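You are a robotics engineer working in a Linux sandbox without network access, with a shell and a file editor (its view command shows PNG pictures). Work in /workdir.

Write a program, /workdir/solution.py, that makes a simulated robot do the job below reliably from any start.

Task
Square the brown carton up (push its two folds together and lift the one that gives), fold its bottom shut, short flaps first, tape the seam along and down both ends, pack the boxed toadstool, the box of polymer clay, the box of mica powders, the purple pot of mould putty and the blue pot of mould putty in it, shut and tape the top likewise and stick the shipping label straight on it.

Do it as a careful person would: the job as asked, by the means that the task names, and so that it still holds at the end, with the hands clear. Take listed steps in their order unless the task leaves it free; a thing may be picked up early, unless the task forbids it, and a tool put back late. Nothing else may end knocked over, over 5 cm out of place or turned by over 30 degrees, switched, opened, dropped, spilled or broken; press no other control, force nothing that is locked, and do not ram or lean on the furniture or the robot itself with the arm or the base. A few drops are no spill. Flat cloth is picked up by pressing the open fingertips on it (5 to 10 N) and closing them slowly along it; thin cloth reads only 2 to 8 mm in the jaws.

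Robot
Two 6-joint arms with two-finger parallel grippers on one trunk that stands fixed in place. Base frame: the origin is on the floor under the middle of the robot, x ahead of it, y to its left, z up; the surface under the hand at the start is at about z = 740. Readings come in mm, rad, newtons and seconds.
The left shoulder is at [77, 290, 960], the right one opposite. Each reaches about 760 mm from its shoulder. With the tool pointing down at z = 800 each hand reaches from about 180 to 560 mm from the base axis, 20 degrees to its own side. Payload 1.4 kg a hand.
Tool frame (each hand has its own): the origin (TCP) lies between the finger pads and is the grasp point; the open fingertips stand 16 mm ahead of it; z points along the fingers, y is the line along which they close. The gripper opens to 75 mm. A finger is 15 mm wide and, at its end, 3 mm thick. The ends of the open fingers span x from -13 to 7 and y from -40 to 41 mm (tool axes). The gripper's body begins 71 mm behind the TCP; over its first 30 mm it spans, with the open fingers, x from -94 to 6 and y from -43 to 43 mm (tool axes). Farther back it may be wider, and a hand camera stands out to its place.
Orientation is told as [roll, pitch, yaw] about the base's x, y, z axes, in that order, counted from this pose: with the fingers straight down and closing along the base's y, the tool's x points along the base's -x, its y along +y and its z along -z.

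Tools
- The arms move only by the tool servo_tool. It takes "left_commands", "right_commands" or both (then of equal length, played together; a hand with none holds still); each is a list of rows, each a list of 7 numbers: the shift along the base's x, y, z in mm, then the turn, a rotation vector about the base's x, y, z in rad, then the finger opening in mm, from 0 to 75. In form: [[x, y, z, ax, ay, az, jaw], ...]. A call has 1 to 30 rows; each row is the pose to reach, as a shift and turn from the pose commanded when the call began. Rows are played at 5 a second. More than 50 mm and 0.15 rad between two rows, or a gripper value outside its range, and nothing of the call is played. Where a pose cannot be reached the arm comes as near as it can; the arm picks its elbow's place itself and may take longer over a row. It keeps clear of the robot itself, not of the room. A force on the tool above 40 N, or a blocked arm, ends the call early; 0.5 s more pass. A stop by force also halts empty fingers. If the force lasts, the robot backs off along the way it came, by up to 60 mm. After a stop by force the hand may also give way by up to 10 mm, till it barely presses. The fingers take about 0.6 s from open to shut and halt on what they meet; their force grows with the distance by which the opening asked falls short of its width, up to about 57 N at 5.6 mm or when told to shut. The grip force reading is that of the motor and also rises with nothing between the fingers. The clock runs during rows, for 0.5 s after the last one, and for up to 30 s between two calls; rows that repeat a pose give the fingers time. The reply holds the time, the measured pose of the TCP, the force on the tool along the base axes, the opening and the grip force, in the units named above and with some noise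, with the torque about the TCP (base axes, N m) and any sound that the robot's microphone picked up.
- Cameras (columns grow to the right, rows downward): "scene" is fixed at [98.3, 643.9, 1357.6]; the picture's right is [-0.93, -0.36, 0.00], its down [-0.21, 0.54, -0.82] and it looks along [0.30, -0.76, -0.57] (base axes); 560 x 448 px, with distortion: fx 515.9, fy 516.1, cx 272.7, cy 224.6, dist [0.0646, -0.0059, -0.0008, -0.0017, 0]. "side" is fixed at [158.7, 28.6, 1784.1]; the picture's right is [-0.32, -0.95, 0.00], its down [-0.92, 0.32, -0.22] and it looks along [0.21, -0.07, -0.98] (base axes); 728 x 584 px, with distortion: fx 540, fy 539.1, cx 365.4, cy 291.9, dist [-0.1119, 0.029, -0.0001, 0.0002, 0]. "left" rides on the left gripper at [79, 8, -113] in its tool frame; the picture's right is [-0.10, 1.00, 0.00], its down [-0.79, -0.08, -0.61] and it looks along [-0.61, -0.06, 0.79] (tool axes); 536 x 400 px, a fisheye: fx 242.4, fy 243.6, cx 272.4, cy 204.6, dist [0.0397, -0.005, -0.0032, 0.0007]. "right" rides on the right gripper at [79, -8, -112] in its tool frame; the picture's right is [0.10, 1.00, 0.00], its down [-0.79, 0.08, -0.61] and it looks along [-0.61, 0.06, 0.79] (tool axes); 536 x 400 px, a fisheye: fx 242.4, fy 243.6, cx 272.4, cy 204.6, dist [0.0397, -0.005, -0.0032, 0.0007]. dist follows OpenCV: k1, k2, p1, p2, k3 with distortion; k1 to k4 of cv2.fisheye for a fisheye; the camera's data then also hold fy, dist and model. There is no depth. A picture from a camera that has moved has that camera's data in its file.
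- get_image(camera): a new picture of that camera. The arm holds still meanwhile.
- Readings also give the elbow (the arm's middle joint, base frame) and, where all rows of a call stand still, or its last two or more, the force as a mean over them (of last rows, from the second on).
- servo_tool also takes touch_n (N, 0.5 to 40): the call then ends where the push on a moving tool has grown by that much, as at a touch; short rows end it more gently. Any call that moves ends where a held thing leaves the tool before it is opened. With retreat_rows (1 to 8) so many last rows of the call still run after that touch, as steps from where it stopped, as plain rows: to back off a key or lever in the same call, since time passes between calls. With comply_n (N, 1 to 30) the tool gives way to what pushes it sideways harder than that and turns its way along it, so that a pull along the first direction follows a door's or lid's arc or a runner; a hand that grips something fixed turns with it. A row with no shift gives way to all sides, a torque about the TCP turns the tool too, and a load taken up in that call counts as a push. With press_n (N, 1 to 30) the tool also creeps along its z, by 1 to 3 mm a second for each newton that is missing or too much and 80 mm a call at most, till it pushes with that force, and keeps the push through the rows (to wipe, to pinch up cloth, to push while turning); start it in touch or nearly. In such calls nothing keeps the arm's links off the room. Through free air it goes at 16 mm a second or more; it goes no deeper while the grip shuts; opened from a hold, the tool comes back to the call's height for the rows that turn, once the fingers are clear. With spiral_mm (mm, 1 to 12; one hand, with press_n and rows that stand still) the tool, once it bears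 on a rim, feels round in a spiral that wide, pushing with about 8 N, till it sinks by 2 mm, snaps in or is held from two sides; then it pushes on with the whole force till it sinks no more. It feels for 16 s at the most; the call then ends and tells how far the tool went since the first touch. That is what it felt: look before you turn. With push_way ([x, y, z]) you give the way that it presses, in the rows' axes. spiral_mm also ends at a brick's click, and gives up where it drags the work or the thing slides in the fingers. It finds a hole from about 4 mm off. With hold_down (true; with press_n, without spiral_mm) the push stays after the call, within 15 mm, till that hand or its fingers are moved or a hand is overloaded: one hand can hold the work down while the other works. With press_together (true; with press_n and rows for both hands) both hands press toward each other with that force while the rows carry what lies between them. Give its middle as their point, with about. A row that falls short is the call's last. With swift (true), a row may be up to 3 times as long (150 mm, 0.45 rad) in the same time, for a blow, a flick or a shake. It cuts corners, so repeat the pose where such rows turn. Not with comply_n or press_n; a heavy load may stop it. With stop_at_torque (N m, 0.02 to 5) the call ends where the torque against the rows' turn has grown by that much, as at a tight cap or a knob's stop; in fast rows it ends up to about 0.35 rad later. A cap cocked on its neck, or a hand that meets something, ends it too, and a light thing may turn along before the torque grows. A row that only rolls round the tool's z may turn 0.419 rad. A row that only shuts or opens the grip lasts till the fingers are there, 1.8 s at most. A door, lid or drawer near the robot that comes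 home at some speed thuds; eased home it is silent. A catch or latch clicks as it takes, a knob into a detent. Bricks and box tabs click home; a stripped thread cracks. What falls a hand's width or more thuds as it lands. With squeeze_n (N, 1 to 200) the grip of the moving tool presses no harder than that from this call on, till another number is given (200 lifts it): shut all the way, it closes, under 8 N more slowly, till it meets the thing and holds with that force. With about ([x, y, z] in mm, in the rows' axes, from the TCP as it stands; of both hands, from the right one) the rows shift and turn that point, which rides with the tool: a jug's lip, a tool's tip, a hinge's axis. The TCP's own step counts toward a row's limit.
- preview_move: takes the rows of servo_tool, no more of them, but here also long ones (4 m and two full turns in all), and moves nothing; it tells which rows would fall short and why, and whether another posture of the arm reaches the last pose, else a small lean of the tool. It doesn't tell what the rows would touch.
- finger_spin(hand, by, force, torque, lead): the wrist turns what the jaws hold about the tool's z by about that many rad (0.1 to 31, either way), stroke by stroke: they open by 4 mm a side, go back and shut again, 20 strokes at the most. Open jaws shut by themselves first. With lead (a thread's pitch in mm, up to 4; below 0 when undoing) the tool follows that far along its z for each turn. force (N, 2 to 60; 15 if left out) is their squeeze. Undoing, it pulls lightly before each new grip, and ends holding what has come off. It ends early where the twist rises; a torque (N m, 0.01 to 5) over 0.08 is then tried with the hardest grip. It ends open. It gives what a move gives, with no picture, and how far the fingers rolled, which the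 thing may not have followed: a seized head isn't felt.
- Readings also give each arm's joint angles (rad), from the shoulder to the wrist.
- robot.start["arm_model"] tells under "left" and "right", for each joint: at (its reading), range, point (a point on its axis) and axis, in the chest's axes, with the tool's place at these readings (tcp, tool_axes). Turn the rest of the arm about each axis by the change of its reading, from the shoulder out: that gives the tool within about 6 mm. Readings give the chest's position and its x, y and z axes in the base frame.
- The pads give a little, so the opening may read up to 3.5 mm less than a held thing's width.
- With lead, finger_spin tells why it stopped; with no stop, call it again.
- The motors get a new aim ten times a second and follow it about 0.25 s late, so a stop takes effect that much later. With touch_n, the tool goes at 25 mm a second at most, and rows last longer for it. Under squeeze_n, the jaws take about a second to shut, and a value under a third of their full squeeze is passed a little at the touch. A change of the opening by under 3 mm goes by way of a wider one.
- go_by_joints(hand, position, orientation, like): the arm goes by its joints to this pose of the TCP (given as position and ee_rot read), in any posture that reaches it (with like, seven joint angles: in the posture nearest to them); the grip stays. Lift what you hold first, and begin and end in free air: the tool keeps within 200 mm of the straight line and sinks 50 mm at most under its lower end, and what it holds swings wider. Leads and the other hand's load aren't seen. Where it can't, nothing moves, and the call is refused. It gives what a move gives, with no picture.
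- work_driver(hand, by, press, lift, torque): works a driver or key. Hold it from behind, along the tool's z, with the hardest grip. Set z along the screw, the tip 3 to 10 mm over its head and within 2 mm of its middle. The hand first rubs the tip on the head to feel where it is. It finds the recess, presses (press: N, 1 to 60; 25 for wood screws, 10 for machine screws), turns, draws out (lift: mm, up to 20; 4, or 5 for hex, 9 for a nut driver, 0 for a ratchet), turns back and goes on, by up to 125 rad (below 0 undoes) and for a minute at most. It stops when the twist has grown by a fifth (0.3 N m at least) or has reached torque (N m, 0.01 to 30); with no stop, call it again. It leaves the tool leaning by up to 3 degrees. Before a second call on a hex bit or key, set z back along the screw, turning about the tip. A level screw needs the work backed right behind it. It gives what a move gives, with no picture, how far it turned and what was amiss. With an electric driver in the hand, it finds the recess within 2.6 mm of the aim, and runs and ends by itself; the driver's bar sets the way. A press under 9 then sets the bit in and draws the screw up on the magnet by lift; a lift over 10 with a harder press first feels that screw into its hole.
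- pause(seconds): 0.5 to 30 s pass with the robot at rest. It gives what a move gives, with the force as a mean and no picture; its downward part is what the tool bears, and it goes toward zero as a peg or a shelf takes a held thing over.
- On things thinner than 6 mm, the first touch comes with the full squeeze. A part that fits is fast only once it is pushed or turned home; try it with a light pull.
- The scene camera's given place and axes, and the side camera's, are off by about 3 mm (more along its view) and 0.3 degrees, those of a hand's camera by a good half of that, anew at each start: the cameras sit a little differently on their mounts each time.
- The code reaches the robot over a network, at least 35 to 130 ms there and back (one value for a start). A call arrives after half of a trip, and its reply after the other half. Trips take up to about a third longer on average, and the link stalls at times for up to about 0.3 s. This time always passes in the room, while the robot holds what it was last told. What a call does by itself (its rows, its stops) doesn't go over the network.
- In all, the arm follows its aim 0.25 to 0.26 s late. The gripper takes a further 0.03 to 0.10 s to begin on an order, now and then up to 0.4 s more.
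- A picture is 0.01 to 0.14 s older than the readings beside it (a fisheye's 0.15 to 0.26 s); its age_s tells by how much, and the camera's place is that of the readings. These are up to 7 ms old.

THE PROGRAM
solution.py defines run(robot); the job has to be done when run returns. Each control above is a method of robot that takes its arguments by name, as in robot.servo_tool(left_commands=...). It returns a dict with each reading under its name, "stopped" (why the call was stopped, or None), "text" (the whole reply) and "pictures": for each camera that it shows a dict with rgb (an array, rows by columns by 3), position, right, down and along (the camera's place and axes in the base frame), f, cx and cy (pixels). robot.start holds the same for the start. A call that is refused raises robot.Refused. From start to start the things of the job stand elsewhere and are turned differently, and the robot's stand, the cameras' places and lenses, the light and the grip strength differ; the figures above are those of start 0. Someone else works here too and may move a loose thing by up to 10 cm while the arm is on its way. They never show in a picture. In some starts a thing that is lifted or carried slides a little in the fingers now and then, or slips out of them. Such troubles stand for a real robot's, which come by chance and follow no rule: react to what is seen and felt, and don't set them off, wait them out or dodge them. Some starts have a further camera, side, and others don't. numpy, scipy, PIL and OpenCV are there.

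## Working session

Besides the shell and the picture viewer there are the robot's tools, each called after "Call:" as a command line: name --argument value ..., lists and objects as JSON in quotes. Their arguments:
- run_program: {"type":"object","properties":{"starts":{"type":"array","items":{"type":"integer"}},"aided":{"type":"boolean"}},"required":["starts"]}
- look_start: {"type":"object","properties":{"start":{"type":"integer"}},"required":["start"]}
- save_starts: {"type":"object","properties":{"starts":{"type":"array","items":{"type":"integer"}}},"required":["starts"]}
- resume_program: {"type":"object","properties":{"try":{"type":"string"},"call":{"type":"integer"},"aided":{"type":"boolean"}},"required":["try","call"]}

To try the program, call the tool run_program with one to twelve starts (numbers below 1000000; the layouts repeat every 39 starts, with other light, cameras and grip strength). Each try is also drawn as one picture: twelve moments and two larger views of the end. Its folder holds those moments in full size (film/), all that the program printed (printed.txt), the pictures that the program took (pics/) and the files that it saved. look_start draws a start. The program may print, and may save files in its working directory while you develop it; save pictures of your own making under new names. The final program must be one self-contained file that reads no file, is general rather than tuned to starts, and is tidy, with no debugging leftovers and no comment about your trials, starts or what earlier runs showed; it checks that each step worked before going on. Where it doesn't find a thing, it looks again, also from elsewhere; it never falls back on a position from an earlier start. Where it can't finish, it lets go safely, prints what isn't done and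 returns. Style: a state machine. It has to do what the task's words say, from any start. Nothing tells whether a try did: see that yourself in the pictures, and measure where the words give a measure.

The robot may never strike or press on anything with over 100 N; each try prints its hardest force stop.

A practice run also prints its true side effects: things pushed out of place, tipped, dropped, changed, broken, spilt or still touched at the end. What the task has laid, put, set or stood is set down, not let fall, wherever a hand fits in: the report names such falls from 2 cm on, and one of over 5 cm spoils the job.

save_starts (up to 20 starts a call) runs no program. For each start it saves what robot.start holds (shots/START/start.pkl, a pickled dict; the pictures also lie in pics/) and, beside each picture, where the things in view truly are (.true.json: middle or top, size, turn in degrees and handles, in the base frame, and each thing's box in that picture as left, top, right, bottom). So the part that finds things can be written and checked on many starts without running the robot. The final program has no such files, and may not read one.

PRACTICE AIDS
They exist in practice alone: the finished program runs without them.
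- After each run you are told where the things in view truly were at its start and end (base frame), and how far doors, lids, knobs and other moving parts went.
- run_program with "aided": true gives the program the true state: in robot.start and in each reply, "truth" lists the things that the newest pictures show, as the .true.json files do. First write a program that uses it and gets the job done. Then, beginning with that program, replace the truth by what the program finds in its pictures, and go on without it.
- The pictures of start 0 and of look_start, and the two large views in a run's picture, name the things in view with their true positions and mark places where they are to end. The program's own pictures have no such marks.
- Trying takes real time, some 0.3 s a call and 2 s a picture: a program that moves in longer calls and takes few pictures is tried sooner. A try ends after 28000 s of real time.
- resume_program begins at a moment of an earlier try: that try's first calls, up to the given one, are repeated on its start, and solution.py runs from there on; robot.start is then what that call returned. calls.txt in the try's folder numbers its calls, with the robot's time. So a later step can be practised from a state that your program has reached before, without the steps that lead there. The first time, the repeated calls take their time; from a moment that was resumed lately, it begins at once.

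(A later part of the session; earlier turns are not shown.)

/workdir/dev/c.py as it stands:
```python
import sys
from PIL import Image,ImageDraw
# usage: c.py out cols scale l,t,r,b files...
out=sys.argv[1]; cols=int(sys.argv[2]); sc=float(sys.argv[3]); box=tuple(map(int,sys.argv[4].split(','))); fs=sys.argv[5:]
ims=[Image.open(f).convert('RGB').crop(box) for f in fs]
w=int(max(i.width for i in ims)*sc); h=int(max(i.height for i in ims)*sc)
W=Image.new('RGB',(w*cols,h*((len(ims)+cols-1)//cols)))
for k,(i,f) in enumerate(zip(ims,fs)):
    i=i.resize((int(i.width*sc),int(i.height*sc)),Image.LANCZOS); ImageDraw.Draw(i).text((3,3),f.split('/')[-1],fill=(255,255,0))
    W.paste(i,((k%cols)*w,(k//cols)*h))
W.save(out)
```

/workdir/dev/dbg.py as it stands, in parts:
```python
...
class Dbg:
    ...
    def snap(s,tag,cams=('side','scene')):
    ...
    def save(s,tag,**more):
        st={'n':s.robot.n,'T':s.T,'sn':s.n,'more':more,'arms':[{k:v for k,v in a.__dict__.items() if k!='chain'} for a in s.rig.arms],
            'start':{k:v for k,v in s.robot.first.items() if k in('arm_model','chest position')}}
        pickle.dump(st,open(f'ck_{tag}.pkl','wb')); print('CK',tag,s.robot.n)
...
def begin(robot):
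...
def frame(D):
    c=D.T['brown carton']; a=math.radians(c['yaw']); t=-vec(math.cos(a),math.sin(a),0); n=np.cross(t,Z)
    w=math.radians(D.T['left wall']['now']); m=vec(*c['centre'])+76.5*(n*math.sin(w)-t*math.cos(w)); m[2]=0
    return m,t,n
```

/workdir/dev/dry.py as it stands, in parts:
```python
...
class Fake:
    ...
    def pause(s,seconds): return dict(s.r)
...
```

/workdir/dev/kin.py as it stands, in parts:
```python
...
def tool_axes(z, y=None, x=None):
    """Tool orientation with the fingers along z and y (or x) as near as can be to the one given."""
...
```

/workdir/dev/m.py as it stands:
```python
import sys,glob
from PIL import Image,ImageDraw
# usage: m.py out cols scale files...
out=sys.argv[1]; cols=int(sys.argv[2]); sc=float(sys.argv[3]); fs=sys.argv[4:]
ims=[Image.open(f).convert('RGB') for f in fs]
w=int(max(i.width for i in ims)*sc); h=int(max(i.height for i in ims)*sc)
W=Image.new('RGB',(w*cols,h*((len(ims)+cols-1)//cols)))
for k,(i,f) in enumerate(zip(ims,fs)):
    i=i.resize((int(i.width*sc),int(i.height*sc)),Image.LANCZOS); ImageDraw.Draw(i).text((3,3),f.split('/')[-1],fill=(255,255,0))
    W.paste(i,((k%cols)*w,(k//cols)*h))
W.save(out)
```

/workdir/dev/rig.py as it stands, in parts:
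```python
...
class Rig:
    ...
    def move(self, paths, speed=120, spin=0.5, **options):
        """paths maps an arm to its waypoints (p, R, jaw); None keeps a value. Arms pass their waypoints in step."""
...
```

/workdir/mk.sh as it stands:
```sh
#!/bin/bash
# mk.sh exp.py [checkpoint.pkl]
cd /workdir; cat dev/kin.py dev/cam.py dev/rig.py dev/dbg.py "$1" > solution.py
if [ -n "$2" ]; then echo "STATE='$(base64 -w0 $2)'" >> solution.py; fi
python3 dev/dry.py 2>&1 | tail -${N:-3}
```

Call:
resume_program --try "015_start1" --call 27 --aided true

```text
start 1: the program ran to its end; ended at 78 s after 25 calls; force stops 0; side effects: none; picture: runs/016_start1/film.png
truly, at the start (base frame, mm): brown carton middle [505.0, 35.0, 742.0], turned -90.0 degrees; boxed toadstool middle [611.0, 346.0, 761.0], turned 155.0 degrees; brown carton inside top [460.0, 35.0, 818.0], turned -90.0 degrees; box of polymer clay middle [553.0, 222.0, 757.0], turned -32.0 degrees; box of mica powders middle [638.0, 186.0, 756.0], turned -100.0 degrees; pot of mould putty middle [460.0, 227.0, 761.0], turned 107.0 degrees; pot of mould putty middle [417.0, 336.0, 761.0], turned 16.0 degrees; shipping label middle [675.0, -285.0, 815.0], turned -90.0 degrees; brown carton left bottom flap middle [420.0, 65.0, 748.0], turned to 0.0 degrees (shut 90.0, open 0.0); red tape gun middle [469.0, -378.0, 769.0], turned 6.0 degrees; brown carton front bottom flap middle [416.0, 35.0, 742.0], turned to 0.0 degrees (shut 90.0, open 0.0); brown carton left wall middle [505.0, 65.0, 748.0], turned to 2.0 degrees (shut 90.0, open 0.0); brown carton left top flap middle [590.0, 65.0, 748.0], turned to 0.0 degrees (shut 90.0, open 0.0); brown carton right bottom flap middle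 [420.0, -145.0, 744.0], turned to -0.0 degrees (shut 90.0, open 0.0); brown carton front top flap middle [594.0, 35.0, 742.0], turned to 0.0 degrees (shut 90.0, open 0.0); brown carton back bottom flap middle [416.0, -115.0, 751.0], turned to 0.0 degrees (shut 90.0, open 0.0)
truly, at the end (base frame, mm): brown carton middle [369.0, -87.0, 866.0], turned 23.0 degrees; boxed toadstool middle [611.0, 346.0, 761.0], turned 155.0 degrees; brown carton inside top [339.0, -16.0, 911.0], turned 23.0 degrees; box of polymer clay middle [553.0, 222.0, 757.0], turned -32.0 degrees; box of mica powders middle [644.0, 212.0, 756.0], turned -105.0 degrees; pot of mould putty middle [460.0, 227.0, 761.0], turned 107.0 degrees; pot of mould putty middle [417.0, 336.0, 761.0], turned 16.0 degrees; shipping label middle [675.0, -285.0, 815.0], turned -90.0 degrees; brown carton back bottom flap middle [409.0, 60.0, 955.0], turned to 1.5 degrees (shut 90.0, open 0.0); brown carton front bottom flap middle [368.0, -86.0, 955.0], turned to 1.4 degrees (shut 90.0, open 0.0); brown carton back wall middle [409.0, 61.0, 866.0], turned to 128.8 degrees (shut 90.0, open 0.0); brown carton right bottom flap middle [488.0, 26.0, 951.0], turned to -1.2 degrees (shut 90.0, open 0.0); brown carton left bottom flap middle [290.0, -53.0, 951.0], turned to -0.6 degrees (shut 90.0, open 0.0); brown carton right wall middle [488.0, 27.0, 866.0], turned to 51.2 degrees (shut 90.0, open 0.0); brown carton left wall middle [290.0, -53.0, 866.0], turned to 51.2 degrees (shut 90.0, open 0.0); brown carton back top flap middle [409.0, 61.0, 778.0], turned to -0.3 degrees (shut 90.0, open 0.0)
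truly, parts that move: brown carton left bottom flap turns from 90 (shut) to 0 (open) degrees: 0 at the start, -1.7 to 9.8 on the way, -0.6 at the end; brown carton front bottom flap turns from 90 (shut) to 0 (open) degrees: 0 at the start, -6.5 to 3.1 on the way, 1.4 at the end; brown carton left wall turns from 90 (shut) to 0 (open) degrees: 2 at the start, 2 to 97.9 on the way, 51.2 at the end; brown carton left top flap turns from 90 (shut) to 0 (open) degrees: 0 at the start, 0 to 1.3 on the way, 1.2 at the end; brown carton right bottom flap turns from 90 (shut) to 0 (open) degrees: -0 at the start, -1.2 to 5.7 on the way, -1.2 at the end; brown carton front top flap turns from 90 (shut) to 0 (open) degrees: 0 at the start, 0 to 0.6 on the way, 0.6 at the end; brown carton back bottom flap turns from 90 (shut) to 0 (open) degrees: 0 at the start, -3 to 2.6 on the way, 1.5 at the end; brown carton right wall turns from 90 (shut) to 0 (open) degrees: 95.3 at the start, 19.1 to 135 on the way, 51.2 at the end
ready bbf=0 bw=97 fbf=0.1 lbf=1.4 lw=83 rbf=1.4 rtf=-0 rw=83 ([342, -65, 866], -69.0, 90) l d[-0.3  0.3 -0.1] F[-2.  3. -2.] w0 r d[ 0.7  1.3 -1.9] F[10.  0.  4.] w0
f60 bbf=-3 bw=142.8 fbf=-6.5 lbf=9.8 ltf=1.3 lw=37.2 rbf=5.7 rw=37.2 ([356, -47, 866], -39.0, 90) l d[-1.2  5.8  4.8] F[-5.  6.  1.] w0 r d[ 14.7 -10.8   7.4] F[ 7. -3.  4.] w0
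rel bbf=-1.4 bw=122.2 fbf=-1.4 lbf=1.5 ltf=1.3 lw=57.8 rbf=1.5 rw=57.8 ([353, -65, 866], -38.0, 90) l d[ 0.6 -0.9  0.6] F[ 3. -2.  1.] w0 r d[ 0.4 -0.8 -1.5] F[-11.   0.  -4.] w0
f90 bbf=-1.1 bw=160.9 fbf=-1.9 lbf=3.1 ltf=1.2 lw=19.1 rbf=2.3 rw=19.1 ([340, -45, 866], -26.0, 90) l d[2.4 2.4 5.9] F[2. 0. 5.] w0 r d[15.2 -4.9 15.1] F[ 5. -3.  6.] w0
rel bbf=-0.3 bw=130.6 fbf=-0.2 lbf=1.4 ltf=1.2 lw=49.4 rbf=1.4 rw=49.4 ([331, -61, 866], -19.0, 90) l d[-1.5  0.7 -2.6] F[ 4. -4.  1.] w0 r d[ 0.1 -0.8 -0.5] F[-7.  0. -3.] w0
f120 bbf=2.6 bw=157.7 fbf=3.1 ftf=0.6 lbf=-1.7 lw=22.3 rbf=-1.1 rw=22.3 ([345, -84, 866], 4.0, 90) l d[10.9 -8.2 18. ] F[ 1. -0.  5.] w0 r d[3.3 0.6 4.7] F[4. 0. 3.] w0
rel bbf=1.4 bw=128.9 fbf=1.5 ftf=0.6 lbf=-1.3 lw=51.1 rbf=-1.1 rw=51.1 ([404, -129, 866], 14.0, 90) l d[ 1.1 -1.  -0.4] F[ 5. -4.  1.] w0 r d[-0.7 -0.5  0.4] F[-6. -0. -3.] w0
f150 bbf=2.2 btf=-0.1 bw=148.8 fbf=2.2 ftf=0.6 lbf=-1.2 lw=31.2 rw=31.2 ([387, -99, 866], 27.0, 90) l d[ 9.2 -5.  16.4] F[ 0. -0.  3.] w0 r d[1.2 3.6 0.6] F[5. 0. 2.] w0
rel bbf=1.5 btf=-0.3 bw=128.8 fbf=1.4 lbf=-0.6 lw=51.2 rbf=-1.2 rw=51.2 ([369, -87, 866], 23.0, 90) l d[ 0.3 -0.7  1.2] F[ 5. -5.  3.] w0 r d[-0.9 -1.3 -1.1] F[-6.  0. -3.] w0
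CK short 50
end bbf=1.5 btf=-0.3 bw=128.8 fbf=1.4 lbf=-0.6 lw=51.2 rbf=-1.2 rw=51.2 ([369, -87, 866], 23.0, 90) l d[-0.5 -0.9 -0.8] F[-2. -1. -4.] w0 r d[-0.5 -0.1 -1.1] F[ 7. -0.  2.] w0
```

```bash
cd /workdir && python3 dev/m.py pics/a.png 3 1 runs/016_start1/s0[01]*.png runs/015_start1/s*squeeze*.png runs/015_start1/s*turned*
```

```text
Traceback (most recent call last):
  File "/workdir/dev/m.py", line 5, in <module>
    ims=[Image.open(f).convert('RGB') for f in fs]
         ~~~~~~~~~~^^^
FileNotFoundError: [Errno 2] No such file or directory: 'runs/016_start1/s0[01]*.png'
```

View /workdir/pics/a.png

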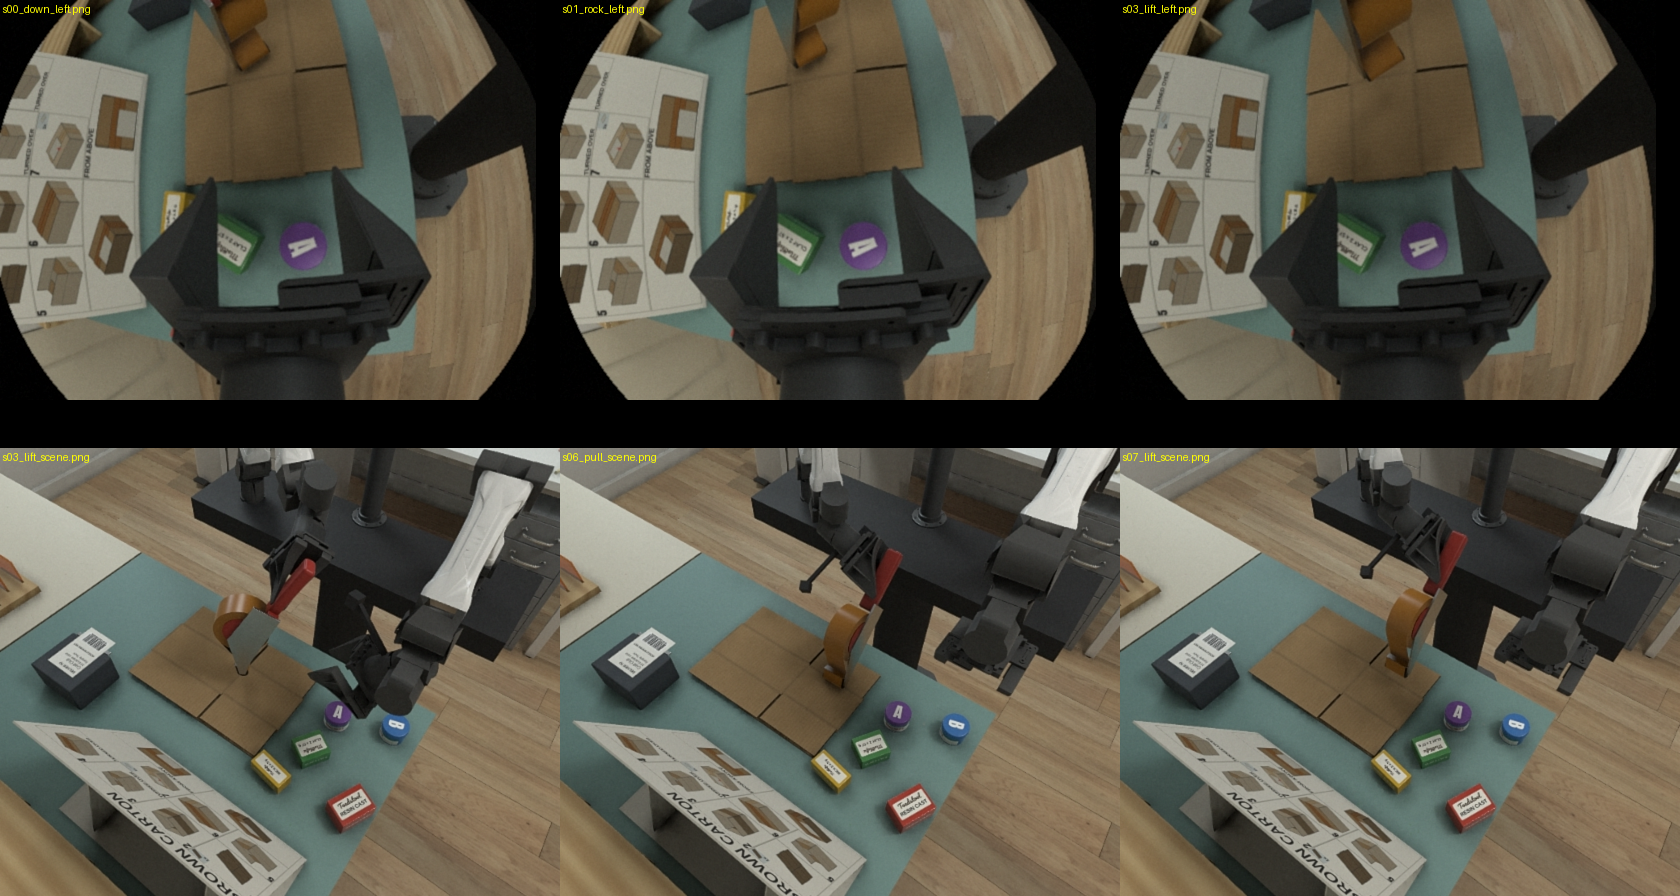

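```bash
cd /workdir && rm pics/a.png; sed -i '1a import os; os.path.exists(sys.argv[1]) and os.remove(sys.argv[1])' dev/m.py dev/c.py; python3 dev/m.py pics/a.png 2 1 runs/016_start1/s*ready*.png runs/016_start1/s*f60*.png runs/015_start1/s*turned*
```

```text
(no output)
```

View /workdir/pics/a.png

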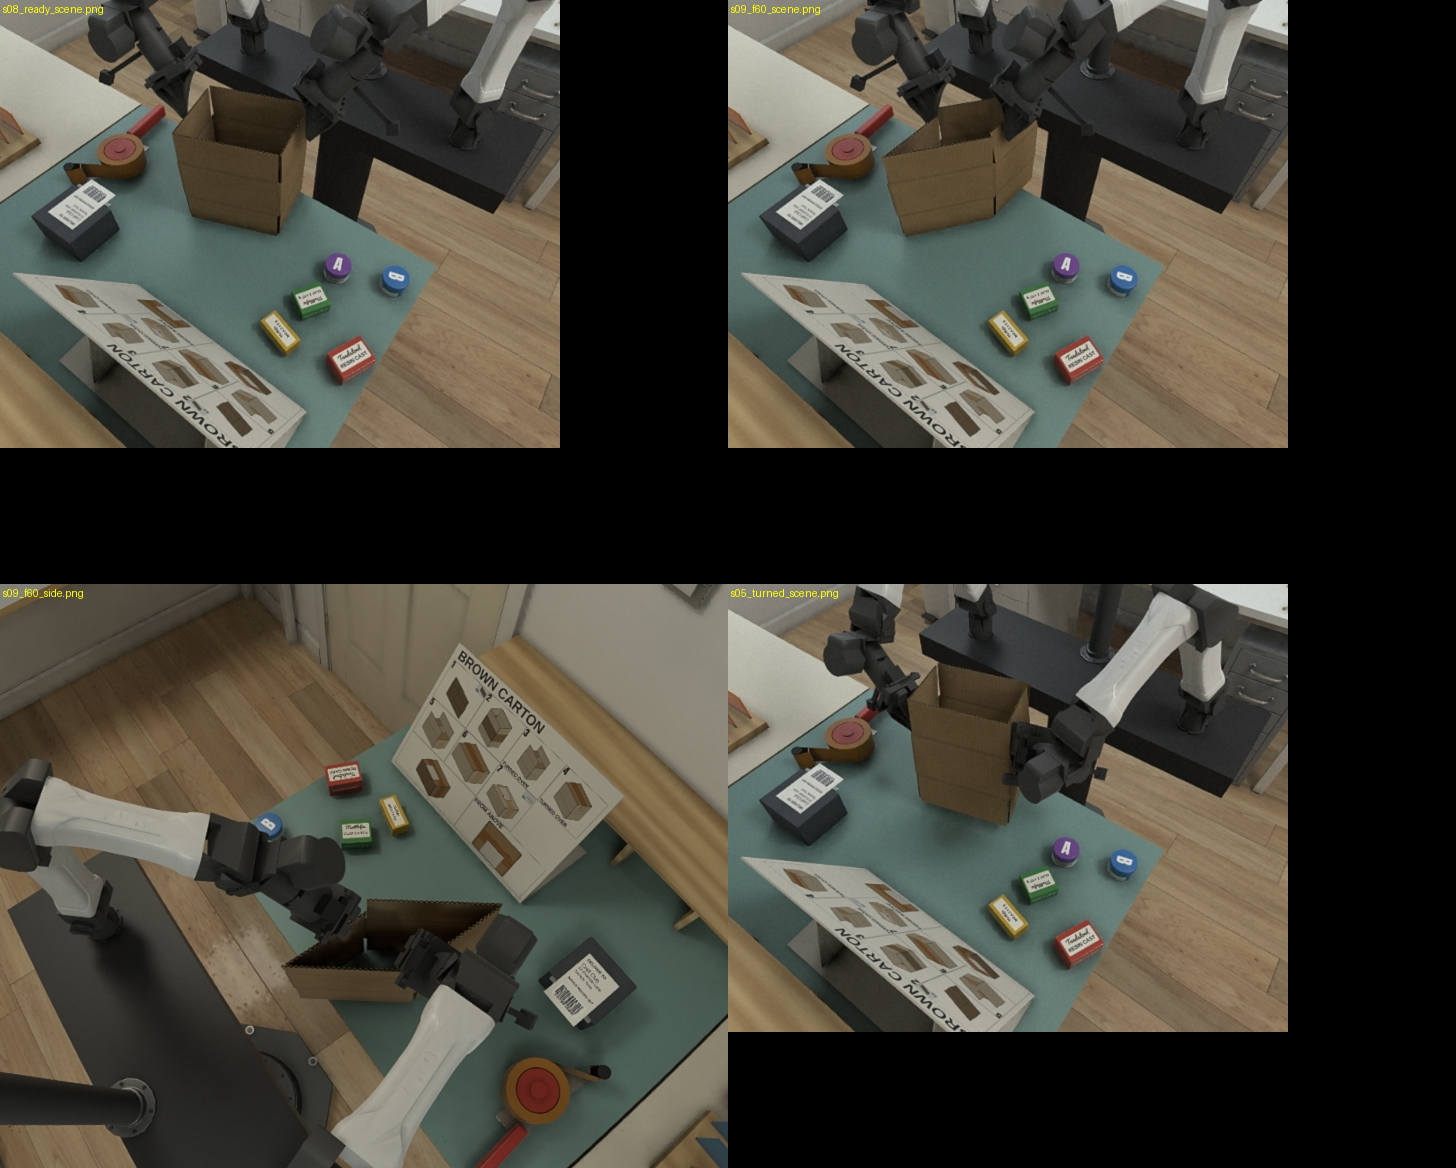

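```bash
cd /workdir && cat > dev/e10.py <<'E'
def run(robot):
    robot,rig,L,R,D=begin(robot)
    c,t,n=frame(D); H=914
    Rs={a:tool_axes(-a.sign*t*.7-Z*.7,x=a.sign*t) for a in rig.arms}
    def at(a,ang,r=62): 
        s,k=math.sin(math.radians(ang)),math.cos(math.radians(ang))
        return (c+a.sign*(t*(107-r*s+6*k)-6*n)+Z*(H+r*k+6*s),)
    rig.move({a:[(c+a.sign*t*170+Z*900,None,50),(c+a.sign*t*170+Z*960,Rs[a]),(c+a.sign*t*125+Z*975,)] for a in rig.arms})
    for g in (0,10,20,30,45):
        rig.move({a:[at(a,g)] for a in rig.arms},speed=40); D.snap('f%d'%g,('side',))
    for top in (60,90,120):
        rig.move({a:[at(a,g,62-g/5) for g in range(50,top+1,10)] for a in rig.arms},speed=60); D.snap('f%d'%top,('side','scene'))
        rig.move({a:[at(a,g) for g in range(top,-1,-10)] for a in rig.arms},speed=60); D.snap('rel',('side',))
    rig.move({a:[(a.p+40*Z+a.sign*t*60,)] for a in rig.arms}); D.save('short'); D.snap('end')
E
./mk.sh dev/e10.py runs/015_start1/ck_stood.pkl
```

```text
CK short 54
end bbf=0 fbf=0 ftf=0 lbf=0 ltf=0 lw=2 rbf=-0 ([505, 35, 742], -90.0, 0) l d[-0.   0.2  6.2] F[-0.  1.  0.] w50 r d[-0.4 -3.   1. ] F[0. 0. 0.] w50
time 24.900000000000002
```

Call:
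resume_program --try "015_start1" --call 27 --aided true

```text
start 1: the program ran to its end; ended at 75 s after 29 calls; force stops 0; side effects: none; picture: runs/017_start1/film.png
truly, at the start (base frame, mm): brown carton middle [505.0, 35.0, 742.0], turned -90.0 degrees; boxed toadstool middle [611.0, 346.0, 761.0], turned 155.0 degrees; brown carton inside top [460.0, 35.0, 818.0], turned -90.0 degrees; box of polymer clay middle [553.0, 222.0, 757.0], turned -32.0 degrees; box of mica powders middle [638.0, 186.0, 756.0], turned -100.0 degrees; pot of mould putty middle [460.0, 227.0, 761.0], turned 107.0 degrees; pot of mould putty middle [417.0, 336.0, 761.0], turned 16.0 degrees; shipping label middle [675.0, -285.0, 815.0], turned -90.0 degrees; brown carton left bottom flap middle [420.0, 65.0, 748.0], turned to 0.0 degrees (shut 90.0, open 0.0); red tape gun middle [469.0, -378.0, 769.0], turned 6.0 degrees; brown carton front bottom flap middle [416.0, 35.0, 742.0], turned to 0.0 degrees (shut 90.0, open 0.0); brown carton left wall middle [505.0, 65.0, 748.0], turned to 2.0 degrees (shut 90.0, open 0.0); brown carton left top flap middle [590.0, 65.0, 748.0], turned to 0.0 degrees (shut 90.0, open 0.0); brown carton right bottom flap middle [420.0, -145.0, 744.0], turned to -0.0 degrees (shut 90.0, open 0.0); brown carton front top flap middle [594.0, 35.0, 742.0], turned to 0.0 degrees (shut 90.0, open 0.0); brown carton back bottom flap middle [416.0, -115.0, 751.0], turned to 0.0 degrees (shut 90.0, open 0.0)
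truly, at the end (base frame, mm): brown carton middle [346.0, -67.0, 866.0], turned -68.0 degrees; boxed toadstool middle [611.0, 346.0, 761.0], turned 155.0 degrees; brown carton inside top [418.0, -38.0, 911.0], turned -68.0 degrees; box of polymer clay middle [553.0, 222.0, 757.0], turned -32.0 degrees; box of mica powders middle [644.0, 212.0, 756.0], turned -105.0 degrees; pot of mould putty middle [460.0, 227.0, 761.0], turned 107.0 degrees; pot of mould putty middle [417.0, 336.0, 761.0], turned 16.0 degrees; shipping label middle [675.0, -285.0, 815.0], turned -90.0 degrees; brown carton right bottom flap middle [449.0, -112.0, 936.0], turned to 52.7 degrees (shut 90.0, open 0.0); brown carton left bottom flap middle [389.0, 30.0, 938.0], turned to 49.2 degrees (shut 90.0, open 0.0); brown carton right wall middle [459.0, -141.0, 866.0], turned to 87.0 degrees (shut 90.0, open 0.0); brown carton left wall middle [379.0, 57.0, 866.0], turned to 87.0 degrees (shut 90.0, open 0.0); brown carton front bottom flap middle [346.0, -68.0, 955.0], turned to -1.5 degrees (shut 90.0, open 0.0); brown carton back bottom flap middle [493.0, -16.0, 955.0], turned to -1.4 degrees (shut 90.0, open 0.0); brown carton back wall middle [492.0, -17.0, 866.0], turned to 93.0 degrees (shut 90.0, open 0.0); brown carton right top flap middle [459.0, -141.0, 782.0], turned to -0.0 degrees (shut 90.0, open 0.0)
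truly, parts that move: brown carton left bottom flap turns from 90 (shut) to 0 (open) degrees: 0 at the start, 0 to 89.2 on the way, 49.2 at the end; brown carton front bottom flap turns from 90 (shut) to 0 (open) degrees: 0 at the start, -2.6 to 0.1 on the way, -1.5 at the end; brown carton left wall turns from 90 (shut) to 0 (open) degrees: 2 at the start, 2 to 87.4 on the way, 87 at the end; brown carton left top flap turns from 90 (shut) to 0 (open) degrees: 0 at the start, 0 to 1.3 on the way, 1.3 at the end; brown carton right bottom flap turns from 90 (shut) to 0 (open) degrees: -0 at the start, -0 to 92.7 on the way, 52.7 at the end; brown carton front top flap turns from 90 (shut) to 0 (open) degrees: 0 at the start, 0 to 0 on the way, 0 at the end; brown carton back bottom flap turns from 90 (shut) to 0 (open) degrees: 0 at the start, -2.2 to 0 on the way, -1.4 at the end; brown carton right wall turns from 90 (shut) to 0 (open) degrees: 83 at the start, 82.4 to 87.4 on the way, 87 at the end
f0 bbf=0 bw=97.6 fbf=0.1 lbf=1.6 ltf=1.3 lw=82.4 rbf=1.6 rw=82.4 ([342, -64, 866], -68.0, 90) l d[-1.6  0.6 -2.5] F[-4.  3. -3.] w50 r d[ 1.7 -1.4 -1.2] F[-8. -1. -3.] w50
f10 bbf=0 bw=96.2 fbf=0.1 lbf=5.3 ltf=1.3 lw=83.8 rbf=6 rw=83.8 ([345, -69, 866], -68.0, 90) l d[-2.1  2.8 -1.9] F[-5.  5. -3.] w50 r d[ 5.4 -4.8  1. ] F[-1. -2. -0.] w50
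f20 bbf=0 bw=96.4 fbf=0.1 lbf=11.7 ltf=1.3 lw=83.7 rbf=10.9 rw=83.6 ([346, -69, 866], -67.0, 90) l d[-3.6  5.3 -1.5] F[-4.  4. -0.] w50 r d[ 8.9 -9.6  1.6] F[-9. -4. -3.] w50
f30 bbf=0 bw=96.6 fbf=0.1 lbf=19.6 ltf=1.3 lw=83.4 rbf=17.4 rw=83.4 ([346, -69, 866], -67.0, 90) l d[-5.2  6.5 -0.9] F[-6.  7. -1.] w50 r d[ 12.1 -12.2   2.4] F[-4. -5. -2.] w50
f45 bbf=-0.9 bw=96.5 fbf=-1.4 lbf=33.8 ltf=1.3 lw=83.5 rbf=30.5 rw=83.5 ([346, -69, 866], -67.0, 90) l d[-5.3  5.5  0.9] F[-5.  5.  0.] w50 r d[ 13.3 -12.6   4. ] F[ 4. -5.  2.] w50
f60 bbf=-2.2 bw=96.3 fbf=-2.6 lbf=43.1 ltf=1.3 lw=83.7 rbf=40.7 rw=83.7 ([347, -68, 866], -67.0, 90) l d[-1.7 -1.4 11.5] F[-2.  4.  7.] w50 r d[10.8 -5.  13.1] F[ 0. -4.  3.] w50
rel bbf=-1.5 bw=93.6 fbf=-1.5 lbf=21.9 lw=86.4 rbf=18.6 rtf=-0 rw=86.4 ([346, -69, 866], -68.0, 90) l d[ 0.7 -0.2 -0.3] F[ 5. -4.  2.] w50 r d[ 0.  -0.6 -1.7] F[5. 1. 1.] w50
f90 bbf=-1.5 bw=93.6 fbf=-2.4 lbf=67.8 ltf=1.3 lw=86.4 rbf=61.2 rw=86.4 ([347, -66, 866], -68.0, 90) l d[ 0.4  0.7 14.4] F[-1.  3.  9.] w50 r d[ 3.8 -3.1 17. ] F[ 2. -3.  8.] w50
rel bbf=-1.4 bw=93.5 fbf=-1.5 lbf=39 lw=86.5 rbf=36.7 rtf=-0 rw=86.5 ([346, -66, 866], -68.0, 90) l d[ 0.2 -0.1  0.2] F[ 5. -2.  3.] w50 r d[ 0.   0.5 -2.9] F[6. 0. 0.] w50
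f120 bbf=-1.4 bw=92.6 fbf=-1.5 lbf=89.2 lw=87.4 rbf=92.7 rtf=-0 rw=87.4 ([347, -67, 866], -68.0, 90) l d[  7.  -11.2  19.3] F[ 1. -1.  5.] w50 r d[-2.1  7.1 16.8] F[0. 2. 6.] w50
rel bbf=-1.4 bw=93 fbf=-1.5 lbf=49.2 lw=87 rbf=52.7 rtf=-0 rw=87 ([346, -67, 866], -68.0, 90) l d[ 1.8 -0.2 -0.5] F[ 5. -4.  2.] w50 r d[-0.4 -0.4 -2. ] F[7. 0. 3.] w50
CK short 54
end bbf=-1.4 bw=93 fbf=-1.5 lbf=49.2 lw=87 rbf=52.7 rtf=-0 rw=87 ([346, -67, 866], -68.0, 90) l d[ 0.1  1.1 -0.4] F[-0. -2. -3.] w50 r d[-0.7  0.2 -1.2] F[3. 1. 0.] w50
```

```bash
cd /workdir && cat > dev/e11.py <<'E'
def run(robot):
    robot,rig,L,R,D=begin(robot)
    c,t,n=frame(D); H=914
    def at(a,ang,r=55,f=5): 
        s,k=math.sin(math.radians(ang)),math.cos(math.radians(ang))
        return (c+a.sign*t*(107-r*s+8*k)+Z*(H+r*k+2*s),None,None,-f*(Z*s+a.sign*t*k*.5))
    for a in (L,R):
        Rv=tool_axes(-Z-a.sign*t*.05+n*.15,x=a.sign*t)
        rig.move({a:[(at(a,30)[0]+20*Z,Rv,30)]+[at(a,g,f=min(5,(g-40)/10)) for g in range(40,111,10)]},speed=80); D.snap('f110',('side',))
        for top in (125,140) if a is L else (125,140,150):
            rig.move({a:[at(a,g) for g in range(top-10,top+1,5)]},speed=60); D.snap('f%d'%top,('side','scene'))
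        if a is R: robot.pause(seconds=8)
        rig.move({a:[at(a,g,f=0) for g in range(top,20,-10)]},speed=60); D.snap('rel',('side',))
        rig.move({a:[(a.p+60*Z+a.sign*t*120,)]})
    D.save('short'); D.snap('end')
E
./mk.sh dev/e11.py runs/017_start1/ck_short.pkl
```

```text
CK short 80
end bbf=0 fbf=0 ftf=0 lbf=0 ltf=0 lw=2 rbf=-0 ([505, 35, 742], -90.0, 0) l d[-3.3  2.4  0.5] F[-0.  1.  0.] w30 r d[-0.3 -0.3  1.8] F[0. 0. 0.] w30
time 23.700000000000003
```

Call:
resume_program --try "017_start1" --call 54 --aided true

```text
start 1: the program ran to its end; ended at 110 s after 28 calls; force stops 0; side effects: none; picture: runs/018_start1/film.png
truly, at the start (base frame, mm): brown carton middle [505.0, 35.0, 742.0], turned -90.0 degrees; boxed toadstool middle [611.0, 346.0, 761.0], turned 155.0 degrees; brown carton inside top [460.0, 35.0, 818.0], turned -90.0 degrees; box of polymer clay middle [553.0, 222.0, 757.0], turned -32.0 degrees; box of mica powders middle [638.0, 186.0, 756.0], turned -100.0 degrees; pot of mould putty middle [460.0, 227.0, 761.0], turned 107.0 degrees; pot of mould putty middle [417.0, 336.0, 761.0], turned 16.0 degrees; shipping label middle [675.0, -285.0, 815.0], turned -90.0 degrees; brown carton left bottom flap middle [420.0, 65.0, 748.0], turned to 0.0 degrees (shut 90.0, open 0.0); red tape gun middle [469.0, -378.0, 769.0], turned 6.0 degrees; brown carton front bottom flap middle [416.0, 35.0, 742.0], turned to 0.0 degrees (shut 90.0, open 0.0); brown carton left wall middle [505.0, 65.0, 748.0], turned to 2.0 degrees (shut 90.0, open 0.0); brown carton left top flap middle [590.0, 65.0, 748.0], turned to 0.0 degrees (shut 90.0, open 0.0); brown carton right bottom flap middle [420.0, -145.0,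 744.0], turned to -0.0 degrees (shut 90.0, open 0.0); brown carton front top flap middle [594.0, 35.0, 742.0], turned to 0.0 degrees (shut 90.0, open 0.0); brown carton back bottom flap middle [416.0, -115.0, 751.0], turned to 0.0 degrees (shut 90.0, open 0.0)
truly, at the end (base frame, mm): brown carton middle [349.0, -98.0, 866.0], turned -74.0 degrees; boxed toadstool middle [611.0, 346.0, 761.0], turned 155.0 degrees; brown carton inside top [423.0, -77.0, 911.0], turned -74.0 degrees; box of polymer clay middle [553.0, 222.0, 757.0], turned -32.0 degrees; box of mica powders middle [644.0, 212.0, 756.0], turned -105.0 degrees; pot of mould putty middle [460.0, 227.0, 761.0], turned 107.0 degrees; pot of mould putty middle [417.0, 336.0, 761.0], turned 16.0 degrees; shipping label middle [675.0, -285.0, 815.0], turned -90.0 degrees; brown carton right bottom flap middle [444.0, -146.0, 908.0], turned to 98.0 degrees (shut 90.0, open 0.0); brown carton right wall middle [453.0, -183.0, 866.0], turned to 87.4 degrees (shut 90.0, open 0.0); brown carton back bottom flap middle [499.0, -62.0, 955.0], turned to -1.3 degrees (shut 90.0, open 0.0); brown carton front bottom flap middle [348.0, -98.0, 955.0], turned to -1.4 degrees (shut 90.0, open 0.0); brown carton left bottom flap middle [403.0, -13.0, 923.0], turned to 74.6 degrees (shut 90.0, open 0.0); brown carton left wall middle [395.0, 23.0, 866.0], turned to 87.4 degrees (shut 90.0, open 0.0); brown carton back wall middle [498.0, -62.0, 866.0], turned to 92.6 degrees (shut 90.0, open 0.0); brown carton right top flap middle [453.0, -183.0, 782.0], turned to -0.0 degrees (shut 90.0, open 0.0)
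truly, parts that move: brown carton left bottom flap turns from 90 (shut) to 0 (open) degrees: 0 at the start, 0 to 135.2 on the way, 74.6 at the end; brown carton front bottom flap turns from 90 (shut) to 0 (open) degrees: 0 at the start, -2.6 to 0.1 on the way, -1.4 at the end; brown carton left wall turns from 90 (shut) to 0 (open) degrees: 2 at the start, 2 to 87.4 on the way, 87.4 at the end; brown carton left top flap turns from 90 (shut) to 0 (open) degrees: 0 at the start, 0 to 1.3 on the way, 1.3 at the end; brown carton right bottom flap turns from 90 (shut) to 0 (open) degrees: -0 at the start, -0 to 140.1 on the way, 98 at the end; brown carton front top flap turns from 90 (shut) to 0 (open) degrees: 0 at the start, 0 to 0.8 on the way, 0.6 at the end; brown carton back bottom flap turns from 90 (shut) to 0 (open) degrees: 0 at the start, -2.2 to 0 on the way, -1.3 at the end; brown carton right wall turns from 90 (shut) to 0 (open) degrees: 83 at the start, 82.4 to 87.5 on the way, 87.4 at the end
f110 bbf=-1.4 btf=1 bw=92.6 fbf=-1.5 ftf=0.7 lbf=122.2 ltf=1.3 lw=87.4 rbf=52.7 ([347, -68, 866], -68.0, 90) l d[-4.2  6.7 -2.9] F[ 8. -6.  7.] w30 r d[-1.1 -0.7 -1.3] F[3. 0. 2.] w50
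f125 bbf=-1.4 btf=0.9 bw=93.5 fbf=-1.5 ftf=0.8 lbf=133.9 ltf=1.3 lw=86.5 rbf=52.6 ([343, -61, 866], -69.0, 90) l d[-4.   4.9 -5.8] F[ 5. -5.  4.] w30 r d[-0.8 -0.7 -1. ] F[ 4. -0.  1.] w50
f140 bbf=-1.4 btf=0.8 bw=93.6 fbf=-1.4 ftf=0.8 lbf=135.2 ltf=1.3 lw=86.4 rbf=52.5 ([332, -38, 867], -73.0, 90) l d[-6.1  8.7 -5.8] F[ 5. -6.  3.] w30 r d[-0.8 -0.7 -1. ] F[3. 0. 1.] w50
rel bbf=-1.4 bw=92.6 fbf=-1.4 ftf=0.6 lbf=86.4 ltf=1.3 lw=87.4 rbf=39.9 rw=87.4 ([336, -36, 866], -74.0, 90) l d[ 2.8 -1.6 -2.8] F[ 5. -7.  2.] w30 r d[-1.1 -0.7 -0.6] F[3. 0. 2.] w50
f110 bbf=-1.4 btf=0.8 bw=92.5 fbf=-1.4 ftf=0.6 lbf=74.6 rbf=124.7 rtf=-0 rw=87.5 ([336, -36, 866], -74.0, 90) l d[-1.   0.1 -1.4] F[ 4. -3.  3.] w30 r d[-0.3 -3.6  4. ] F[ 2.  2. 10.] w30
f125 bbf=-1.4 btf=0.8 bw=93 fbf=-1.4 ftf=0.7 lbf=74.5 rbf=140 rtf=-0 rw=87 ([340, -56, 880], -73.0, 90) l d[-1.   0.1 -1.4] F[ 3. -3.  2.] w30 r d[-0.4 -6.2 -4.2] F[2. 2. 5.] w30
f140 bbf=-1.4 btf=0.8 bw=92.9 fbf=-1.4 ftf=0.7 lbf=77.3 rbf=135 rtf=-0 rw=87.1 ([344, -84, 866], -72.0, 90) l d[-1.   0.1 -1.4] F[ 3. -3.  2.] w30 r d[-3.1 -7.3 -7.6] F[3. 4. 3.] w30
f150 bbf=-1.4 btf=0.8 bw=92.7 fbf=-1.4 ftf=0.6 lbf=80.3 rbf=136.1 rtf=-0 rw=87.3 ([347, -90, 866], -73.0, 90) l d[-1.   0.1 -1.4] F[ 3. -4.  3.] w30 r d[-1.7 -7.1 -6.4] F[1. 3. 4.] w30
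rel bbf=-1.3 bw=92.6 fbf=-1.4 lbf=74.6 lw=87.4 rbf=98 rtf=-0 rw=87.4 ([349, -98, 866], -74.0, 90) l d[-1.6  0.1 -1.4] F[ 2. -2.  2.] w30 r d[-0.5 -0.5 -2.9] F[-6. -3. -5.] w30
CK short 80
end bbf=-1.3 bw=92.6 fbf=-1.4 lbf=74.6 lw=87.4 rbf=98 rtf=-0 rw=87.4 ([349, -98, 866], -74.0, 90) l d[-1.6  0.1 -1.4] F[ 2. -3.  2.] w30 r d[-0.3  0.6 -0.3] F[8. 3. 5.] w30
```

```bash
cd /workdir && cat > dev/e12.py <<'E'
def run(robot):
    robot,rig,L,R,D=begin(robot)
    c,t,n=frame(D); H=918
    def at(a,ang,r=60,f=4): 
        s,k=math.sin(math.radians(ang)),math.cos(math.radians(ang))
        return (c+a.sign*n*(77-r*s+8*k)+Z*(H+r*k+3*s),None,None,-f*(Z*s+a.sign*n*k))
    RR=tool_axes(n*.7-Z*.7,x=-n); RL=tool_axes(-n*.35-t*.45-Z*.8,x=n+t*.6)
    rig.move({R:[(c-120*n+1040*Z,RR,60),(at(R,-10)[0],)],L:[(c+100*n+1030*Z,RL,30),(at(L,-10)[0],)]}); D.snap('ready',('scene',))
    for g in (20,40,55):
        rig.move({a:[at(a,g-10),at(a,g)] for a in (L,R)},speed=50); D.snap('f%d'%g,('side','scene'))
    rig.move({a:[at(a,30,f=0)] for a in (L,R)},speed=50)
    rig.move({R:[(c-160*n+1040*Z,)]}); D.snap('rel',('side',)); c,t,n=frame(D)
    rig.move({L:[at(L,g,f=0)[:3]+(-Z*6,) for g in range(40,91,10)]},speed=50); D.snap('L90',('side','scene'))
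    rig.move({L:[at(L,30,f=0),(c+100*t+100*n+1030*Z,)]}); D.snap('rel',('side',)); c,t,n=frame(D)
    for dwell in (.5,5,15,30):
        rig.move({R:[at(R,g,f=0)[:3]+(-Z*7,) for g in range(40,91,10)]},speed=50); robot.pause(seconds=dwell); D.snap('R90',('side',))
        rig.move({R:[at(R,60,f=0),at(R,20,f=0)]}); robot.pause(seconds=3); D.snap('rel%g'%dwell,('side',))
    D.save('long')
E
./mk.sh dev/e12.py runs/018_start1/ck_short.pkl
```

```text
rel30 bbf=0 fbf=0 ftf=0 lbf=0 ltf=0 lw=2 rbf=-0 ([505, 35, 742], -90.0, 0) l d[2.7 3.  0.6] F[-0.  1.  0.] w30 r d[-3.4 -1.8  0.2] F[0. 0. 0.] w60
CK long 125
time 44.6
```

Call:
resume_program --try "018_start1" --call 80 --aided true

```text
start 1: the program ran to its end; ended at 223 s after 44 calls; force stops 0; side effects: none; picture: runs/019_start1/film.png
truly, at the start (base frame, mm): brown carton middle [505.0, 35.0, 742.0], turned -90.0 degrees; boxed toadstool middle [611.0, 346.0, 761.0], turned 155.0 degrees; brown carton inside top [460.0, 35.0, 818.0], turned -90.0 degrees; box of polymer clay middle [553.0, 222.0, 757.0], turned -32.0 degrees; box of mica powders middle [638.0, 186.0, 756.0], turned -100.0 degrees; pot of mould putty middle [460.0, 227.0, 761.0], turned 107.0 degrees; pot of mould putty middle [417.0, 336.0, 761.0], turned 16.0 degrees; shipping label middle [675.0, -285.0, 815.0], turned -90.0 degrees; brown carton left bottom flap middle [420.0, 65.0, 748.0], turned to 0.0 degrees (shut 90.0, open 0.0); red tape gun middle [469.0, -378.0, 769.0], turned 6.0 degrees; brown carton front bottom flap middle [416.0, 35.0, 742.0], turned to 0.0 degrees (shut 90.0, open 0.0); brown carton left wall middle [505.0, 65.0, 748.0], turned to 2.0 degrees (shut 90.0, open 0.0); brown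 carton left top flap middle [590.0, 65.0, 748.0], turned to 0.0 degrees (shut 90.0, open 0.0); brown carton right bottom flap middle [420.0, -145.0, 744.0], turned to -0.0 degrees (shut 90.0, open 0.0); brown carton front top flap middle [594.0, 35.0, 742.0], turned to 0.0 degrees (shut 90.0, open 0.0); brown carton back bottom flap middle [416.0, -115.0, 751.0], turned to 0.0 degrees (shut 90.0, open 0.0)
truly, at the end (base frame, mm): brown carton middle [418.0, -12.0, 866.0], turned -75.0 degrees; boxed toadstool middle [611.0, 346.0, 761.0], turned 155.0 degrees; brown carton inside top [492.0, 8.0, 911.0], turned -75.0 degrees; box of polymer clay middle [553.0, 222.0, 757.0], turned -32.0 degrees; box of mica powders middle [644.0, 212.0, 756.0], turned -105.0 degrees; pot of mould putty middle [460.0, 227.0, 761.0], turned 107.0 degrees; pot of mould putty middle [417.0, 336.0, 761.0], turned 16.0 degrees; shipping label middle [675.0, -285.0, 815.0], turned -90.0 degrees; brown carton front bottom flap middle [419.0, -11.0, 955.0], turned to 1.4 degrees (shut 90.0, open 0.0); brown carton left bottom flap middle [473.0, 73.0, 923.0], turned to 74.5 degrees (shut 90.0, open 0.0); brown carton back bottom flap middle [568.0, 23.0, 955.0], turned to -1.3 degrees (shut 90.0, open 0.0); brown carton right bottom flap middle [512.0, -61.0, 920.0], turned to 79.7 degrees (shut 90.0, open 0.0); brown carton left wall middle [465.0, 109.0, 866.0], turned to 87.7 degrees (shut 90.0, open 0.0); brown carton back wall middle [568.0, 23.0, 866.0], turned to 92.3 degrees (shut 90.0, open 0.0); brown carton right wall middle [521.0, -98.0, 866.0], turned to 87.7 degrees (shut 90.0, open 0.0); brown carton front top flap middle [418.0, -12.0, 778.0], turned to -0.4 degrees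 (shut 90.0, open 0.0)
truly, parts that move: brown carton left bottom flap turns from 90 (shut) to 0 (open) degrees: 0 at the start, 0 to 135.2 on the way, 74.5 at the end; brown carton front bottom flap turns from 90 (shut) to 0 (open) degrees: 0 at the start, -1.5 to 7.9 on the way, 1.4 at the end; brown carton left wall turns from 90 (shut) to 0 (open) degrees: 2 at the start, 2 to 89.2 on the way, 87.7 at the end; brown carton left top flap turns from 90 (shut) to 0 (open) degrees: 0 at the start, 0 to 1.3 on the way, 1.3 at the end; brown carton right bottom flap turns from 90 (shut) to 0 (open) degrees: -0 at the start, -0 to 140.1 on the way, 79.7 at the end; brown carton front top flap turns from 90 (shut) to 0 (open) degrees: 0 at the start, -1.5 to 0.8 on the way, -0.4 at the end; brown carton back bottom flap turns from 90 (shut) to 0 (open) degrees: 0 at the start, -1.7 to 13.3 on the way, -1.3 at the end; brown carton right wall turns from 90 (shut) to 0 (open) degrees: 87 at the start, 87 to 89.2 on the way, 87.7 at the end
mething outside); the commanded pose is now the measured one []
f40 bbf=3.2 bw=91.2 fbf=3.7 ftf=-1.5 lbf=74.6 lw=88.8 rbf=80.1 rw=88.8 ([361, -102, 866], -73.0, 90) l d[0. 0. 0.] F[1. 0. 0.] w30 r d[0. 0. 0.] F[-2. -1.  1.] w60
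NOTE 124.3 stopped in row 9 (left hand): the arm was blocked (hand on something outside); the commanded pose is now the measured one []
f55 bbf=-0.3 bw=92.5 fbf=0.9 ftf=-1.4 lbf=74.6 lw=87.5 rbf=80.2 rw=87.5 ([368, -99, 867], -71.0, 90) l d[0. 0. 0.] F[ 1. -1.  0.] w30 r d[0. 0. 0.] F[ 0. -1.  0.] w60
rel bbf=-0.3 btf=1.2 bw=92.6 fbf=0.2 lbf=74.6 lw=87.4 rbf=80 rw=87.4 ([364, -100, 866], -67.0, 90) l d[-0.3  1.2 -1.6] F[ 4. -3. -0.] w30 r d[6.8 2.7 2.5] F[ 2. -1. -2.] w60
L90 bbf=-0.3 btf=-0.8 bw=92.6 fbf=-0.7 lbf=129.3 lw=87.4 rbf=80 rw=87.4 ([340, -93, 867], -61.0, 90) l d[-10.8  12.9 -37.8] F[2. 1. 7.] w30 r d[6.8 2.7 2.5] F[ 1. -0. -3.] w60
rel bbf=-1.7 btf=0.5 bw=92.8 fbf=-0.7 lbf=74.6 lw=87.2 rbf=79.9 rw=87.2 ([362, -66, 866], -58.0, 90) l d[ -7.1  -1.2 -10.1] F[ 3. -2.  0.] w30 r d[6.8 2.7 2.5] F[ 0.  0. -1.] w60
R90 bbf=-1.3 fbf=2 ftf=-0.4 lbf=74.5 lw=87.8 rbf=79.7 rtf=-0 rw=87.8 ([414, -16, 866], -74.0, 90) l d[-6.9 -0.7 -9.1] F[ 1. -2. -2.] w30 r d[-18.3  -9.5 -25.9] F[-1.  1.  5.] w60
rel0.5 bbf=-1.3 bw=92.2 fbf=1.4 ftf=-0.4 lbf=74.5 lw=87.8 rbf=79.7 rw=87.8 ([414, -16, 866], -74.0, 90) l d[-6.9 -0.7 -9.1] F[ 0. -1. -2.] w30 r d[5.  2.5 4. ] F[ 3.  1. -0.] w60
R90 bbf=-1.3 fbf=1.7 ftf=-0.4 lbf=74.5 lw=87.7 rbf=79.7 rtf=-0 rw=87.7 ([416, -14, 866], -74.0, 90) l d[-6.9 -0.7 -9.1] F[ 1. -2. -1.] w30 r d[-18.  -10.7 -27.4] F[-0.  0.  5.] w60
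rel5 bbf=-1.3 bw=92.3 fbf=1.5 ftf=-0.4 lbf=74.5 lw=87.7 rbf=79.7 rw=87.7 ([416, -14, 866], -74.0, 90) l d[-7.2 -0.6 -9.1] F[ 1. -2. -1.] w30 r d[8.2 3.1 2.4] F[4. 3. 1.] w60
R90 bbf=-1.3 fbf=1.8 ftf=-0.4 lbf=74.5 lw=87.8 rbf=79.7 rtf=-0 rw=87.8 ([417, -12, 866], -75.0, 90) l d[-7.  -0.  -9.1] F[ 1. -2. -1.] w30 r d[-19.  -11.5 -29.9] F[-1.  1.  4.] w60
rel15 bbf=-1.3 bw=92.2 fbf=1.5 ftf=-0.4 lbf=74.5 lw=87.8 rbf=79.7 rw=87.8 ([417, -12, 866], -75.0, 90) l d[-7.1  0.  -8.1] F[ 1. -2. -1.] w30 r d[4.8 1.3 1. ] F[-1. -3. -2.] w60
R90 bbf=-1.3 fbf=1.6 ftf=-0.4 lbf=74.5 lw=87.7 rbf=79.7 rtf=-0 rw=87.7 ([418, -12, 866], -75.0, 90) l d[-7.1  0.  -8.1] F[ 0. -1.  0.] w30 r d[-20.9 -14.6 -32.8] F[-1.  0.  2.] w60
rel30 bbf=-1.3 bw=92.3 fbf=1.4 ftf=-0.4 lbf=74.5 lw=87.7 rbf=79.7 rw=87.7 ([418, -12, 866], -75.0, 90) l d[-7.4 -0.  -7.3] F[ 1. -1. -1.] w30 r d[5.  4.5 3.2] F[3. 1. 1.] w60
CK long 124
```

```bash
cd /workdir && head -5 runs/019_start1/printed.txt; python3 dev/c.py pics/a.png 2 2.2 60,0,420,300 runs/019_start1/s*ready*.png runs/019_start1/s*f20*scene.png
```

```text
ready bbf=-1.3 bw=92.6 fbf=-1.4 ftf=0.6 lbf=74.6 lw=87.4 rbf=91.7 rw=87.4 ([351, -99, 866], -75.0, 90) l d[ 5.5 -2.6 24.5] F[-8.  5.  2.] w30 r d[-0.6 -0.1 -2.7] F[-1.  2.  3.] w60
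f20 bbf=13.3 bw=90.8 fbf=7.9 ftf=0.3 lbf=74.9 lw=89.2 rbf=81 rw=89.2 ([351, -103, 866], -73.0, 90) l d[13.2  2.3 20.9] F[4. 4. 0.] w30 r d[-0.8 -3.3  1.3] F[-10.  -4.   0.] w60
NOTE 121.2 stopped in row 4 (left hand): the arm was blocked (hand on something outside); the commanded pose is now the measured one []
f40 bbf=3.2 bw=91.2 fbf=3.7 ftf=-1.5 lbf=74.6 lw=88.8 rbf=80.1 rw=88.8 ([361, -102, 866], -73.0, 90) l d[0. 0. 0.] F[1. 0. 0.] w30 r d[0. 0. 0.] F[-2. -1.  1.] w60
NOTE 124.3 stopped in row 9 (left hand): the arm was blocked (hand on something outside); the commanded pose is now the measured one []
```

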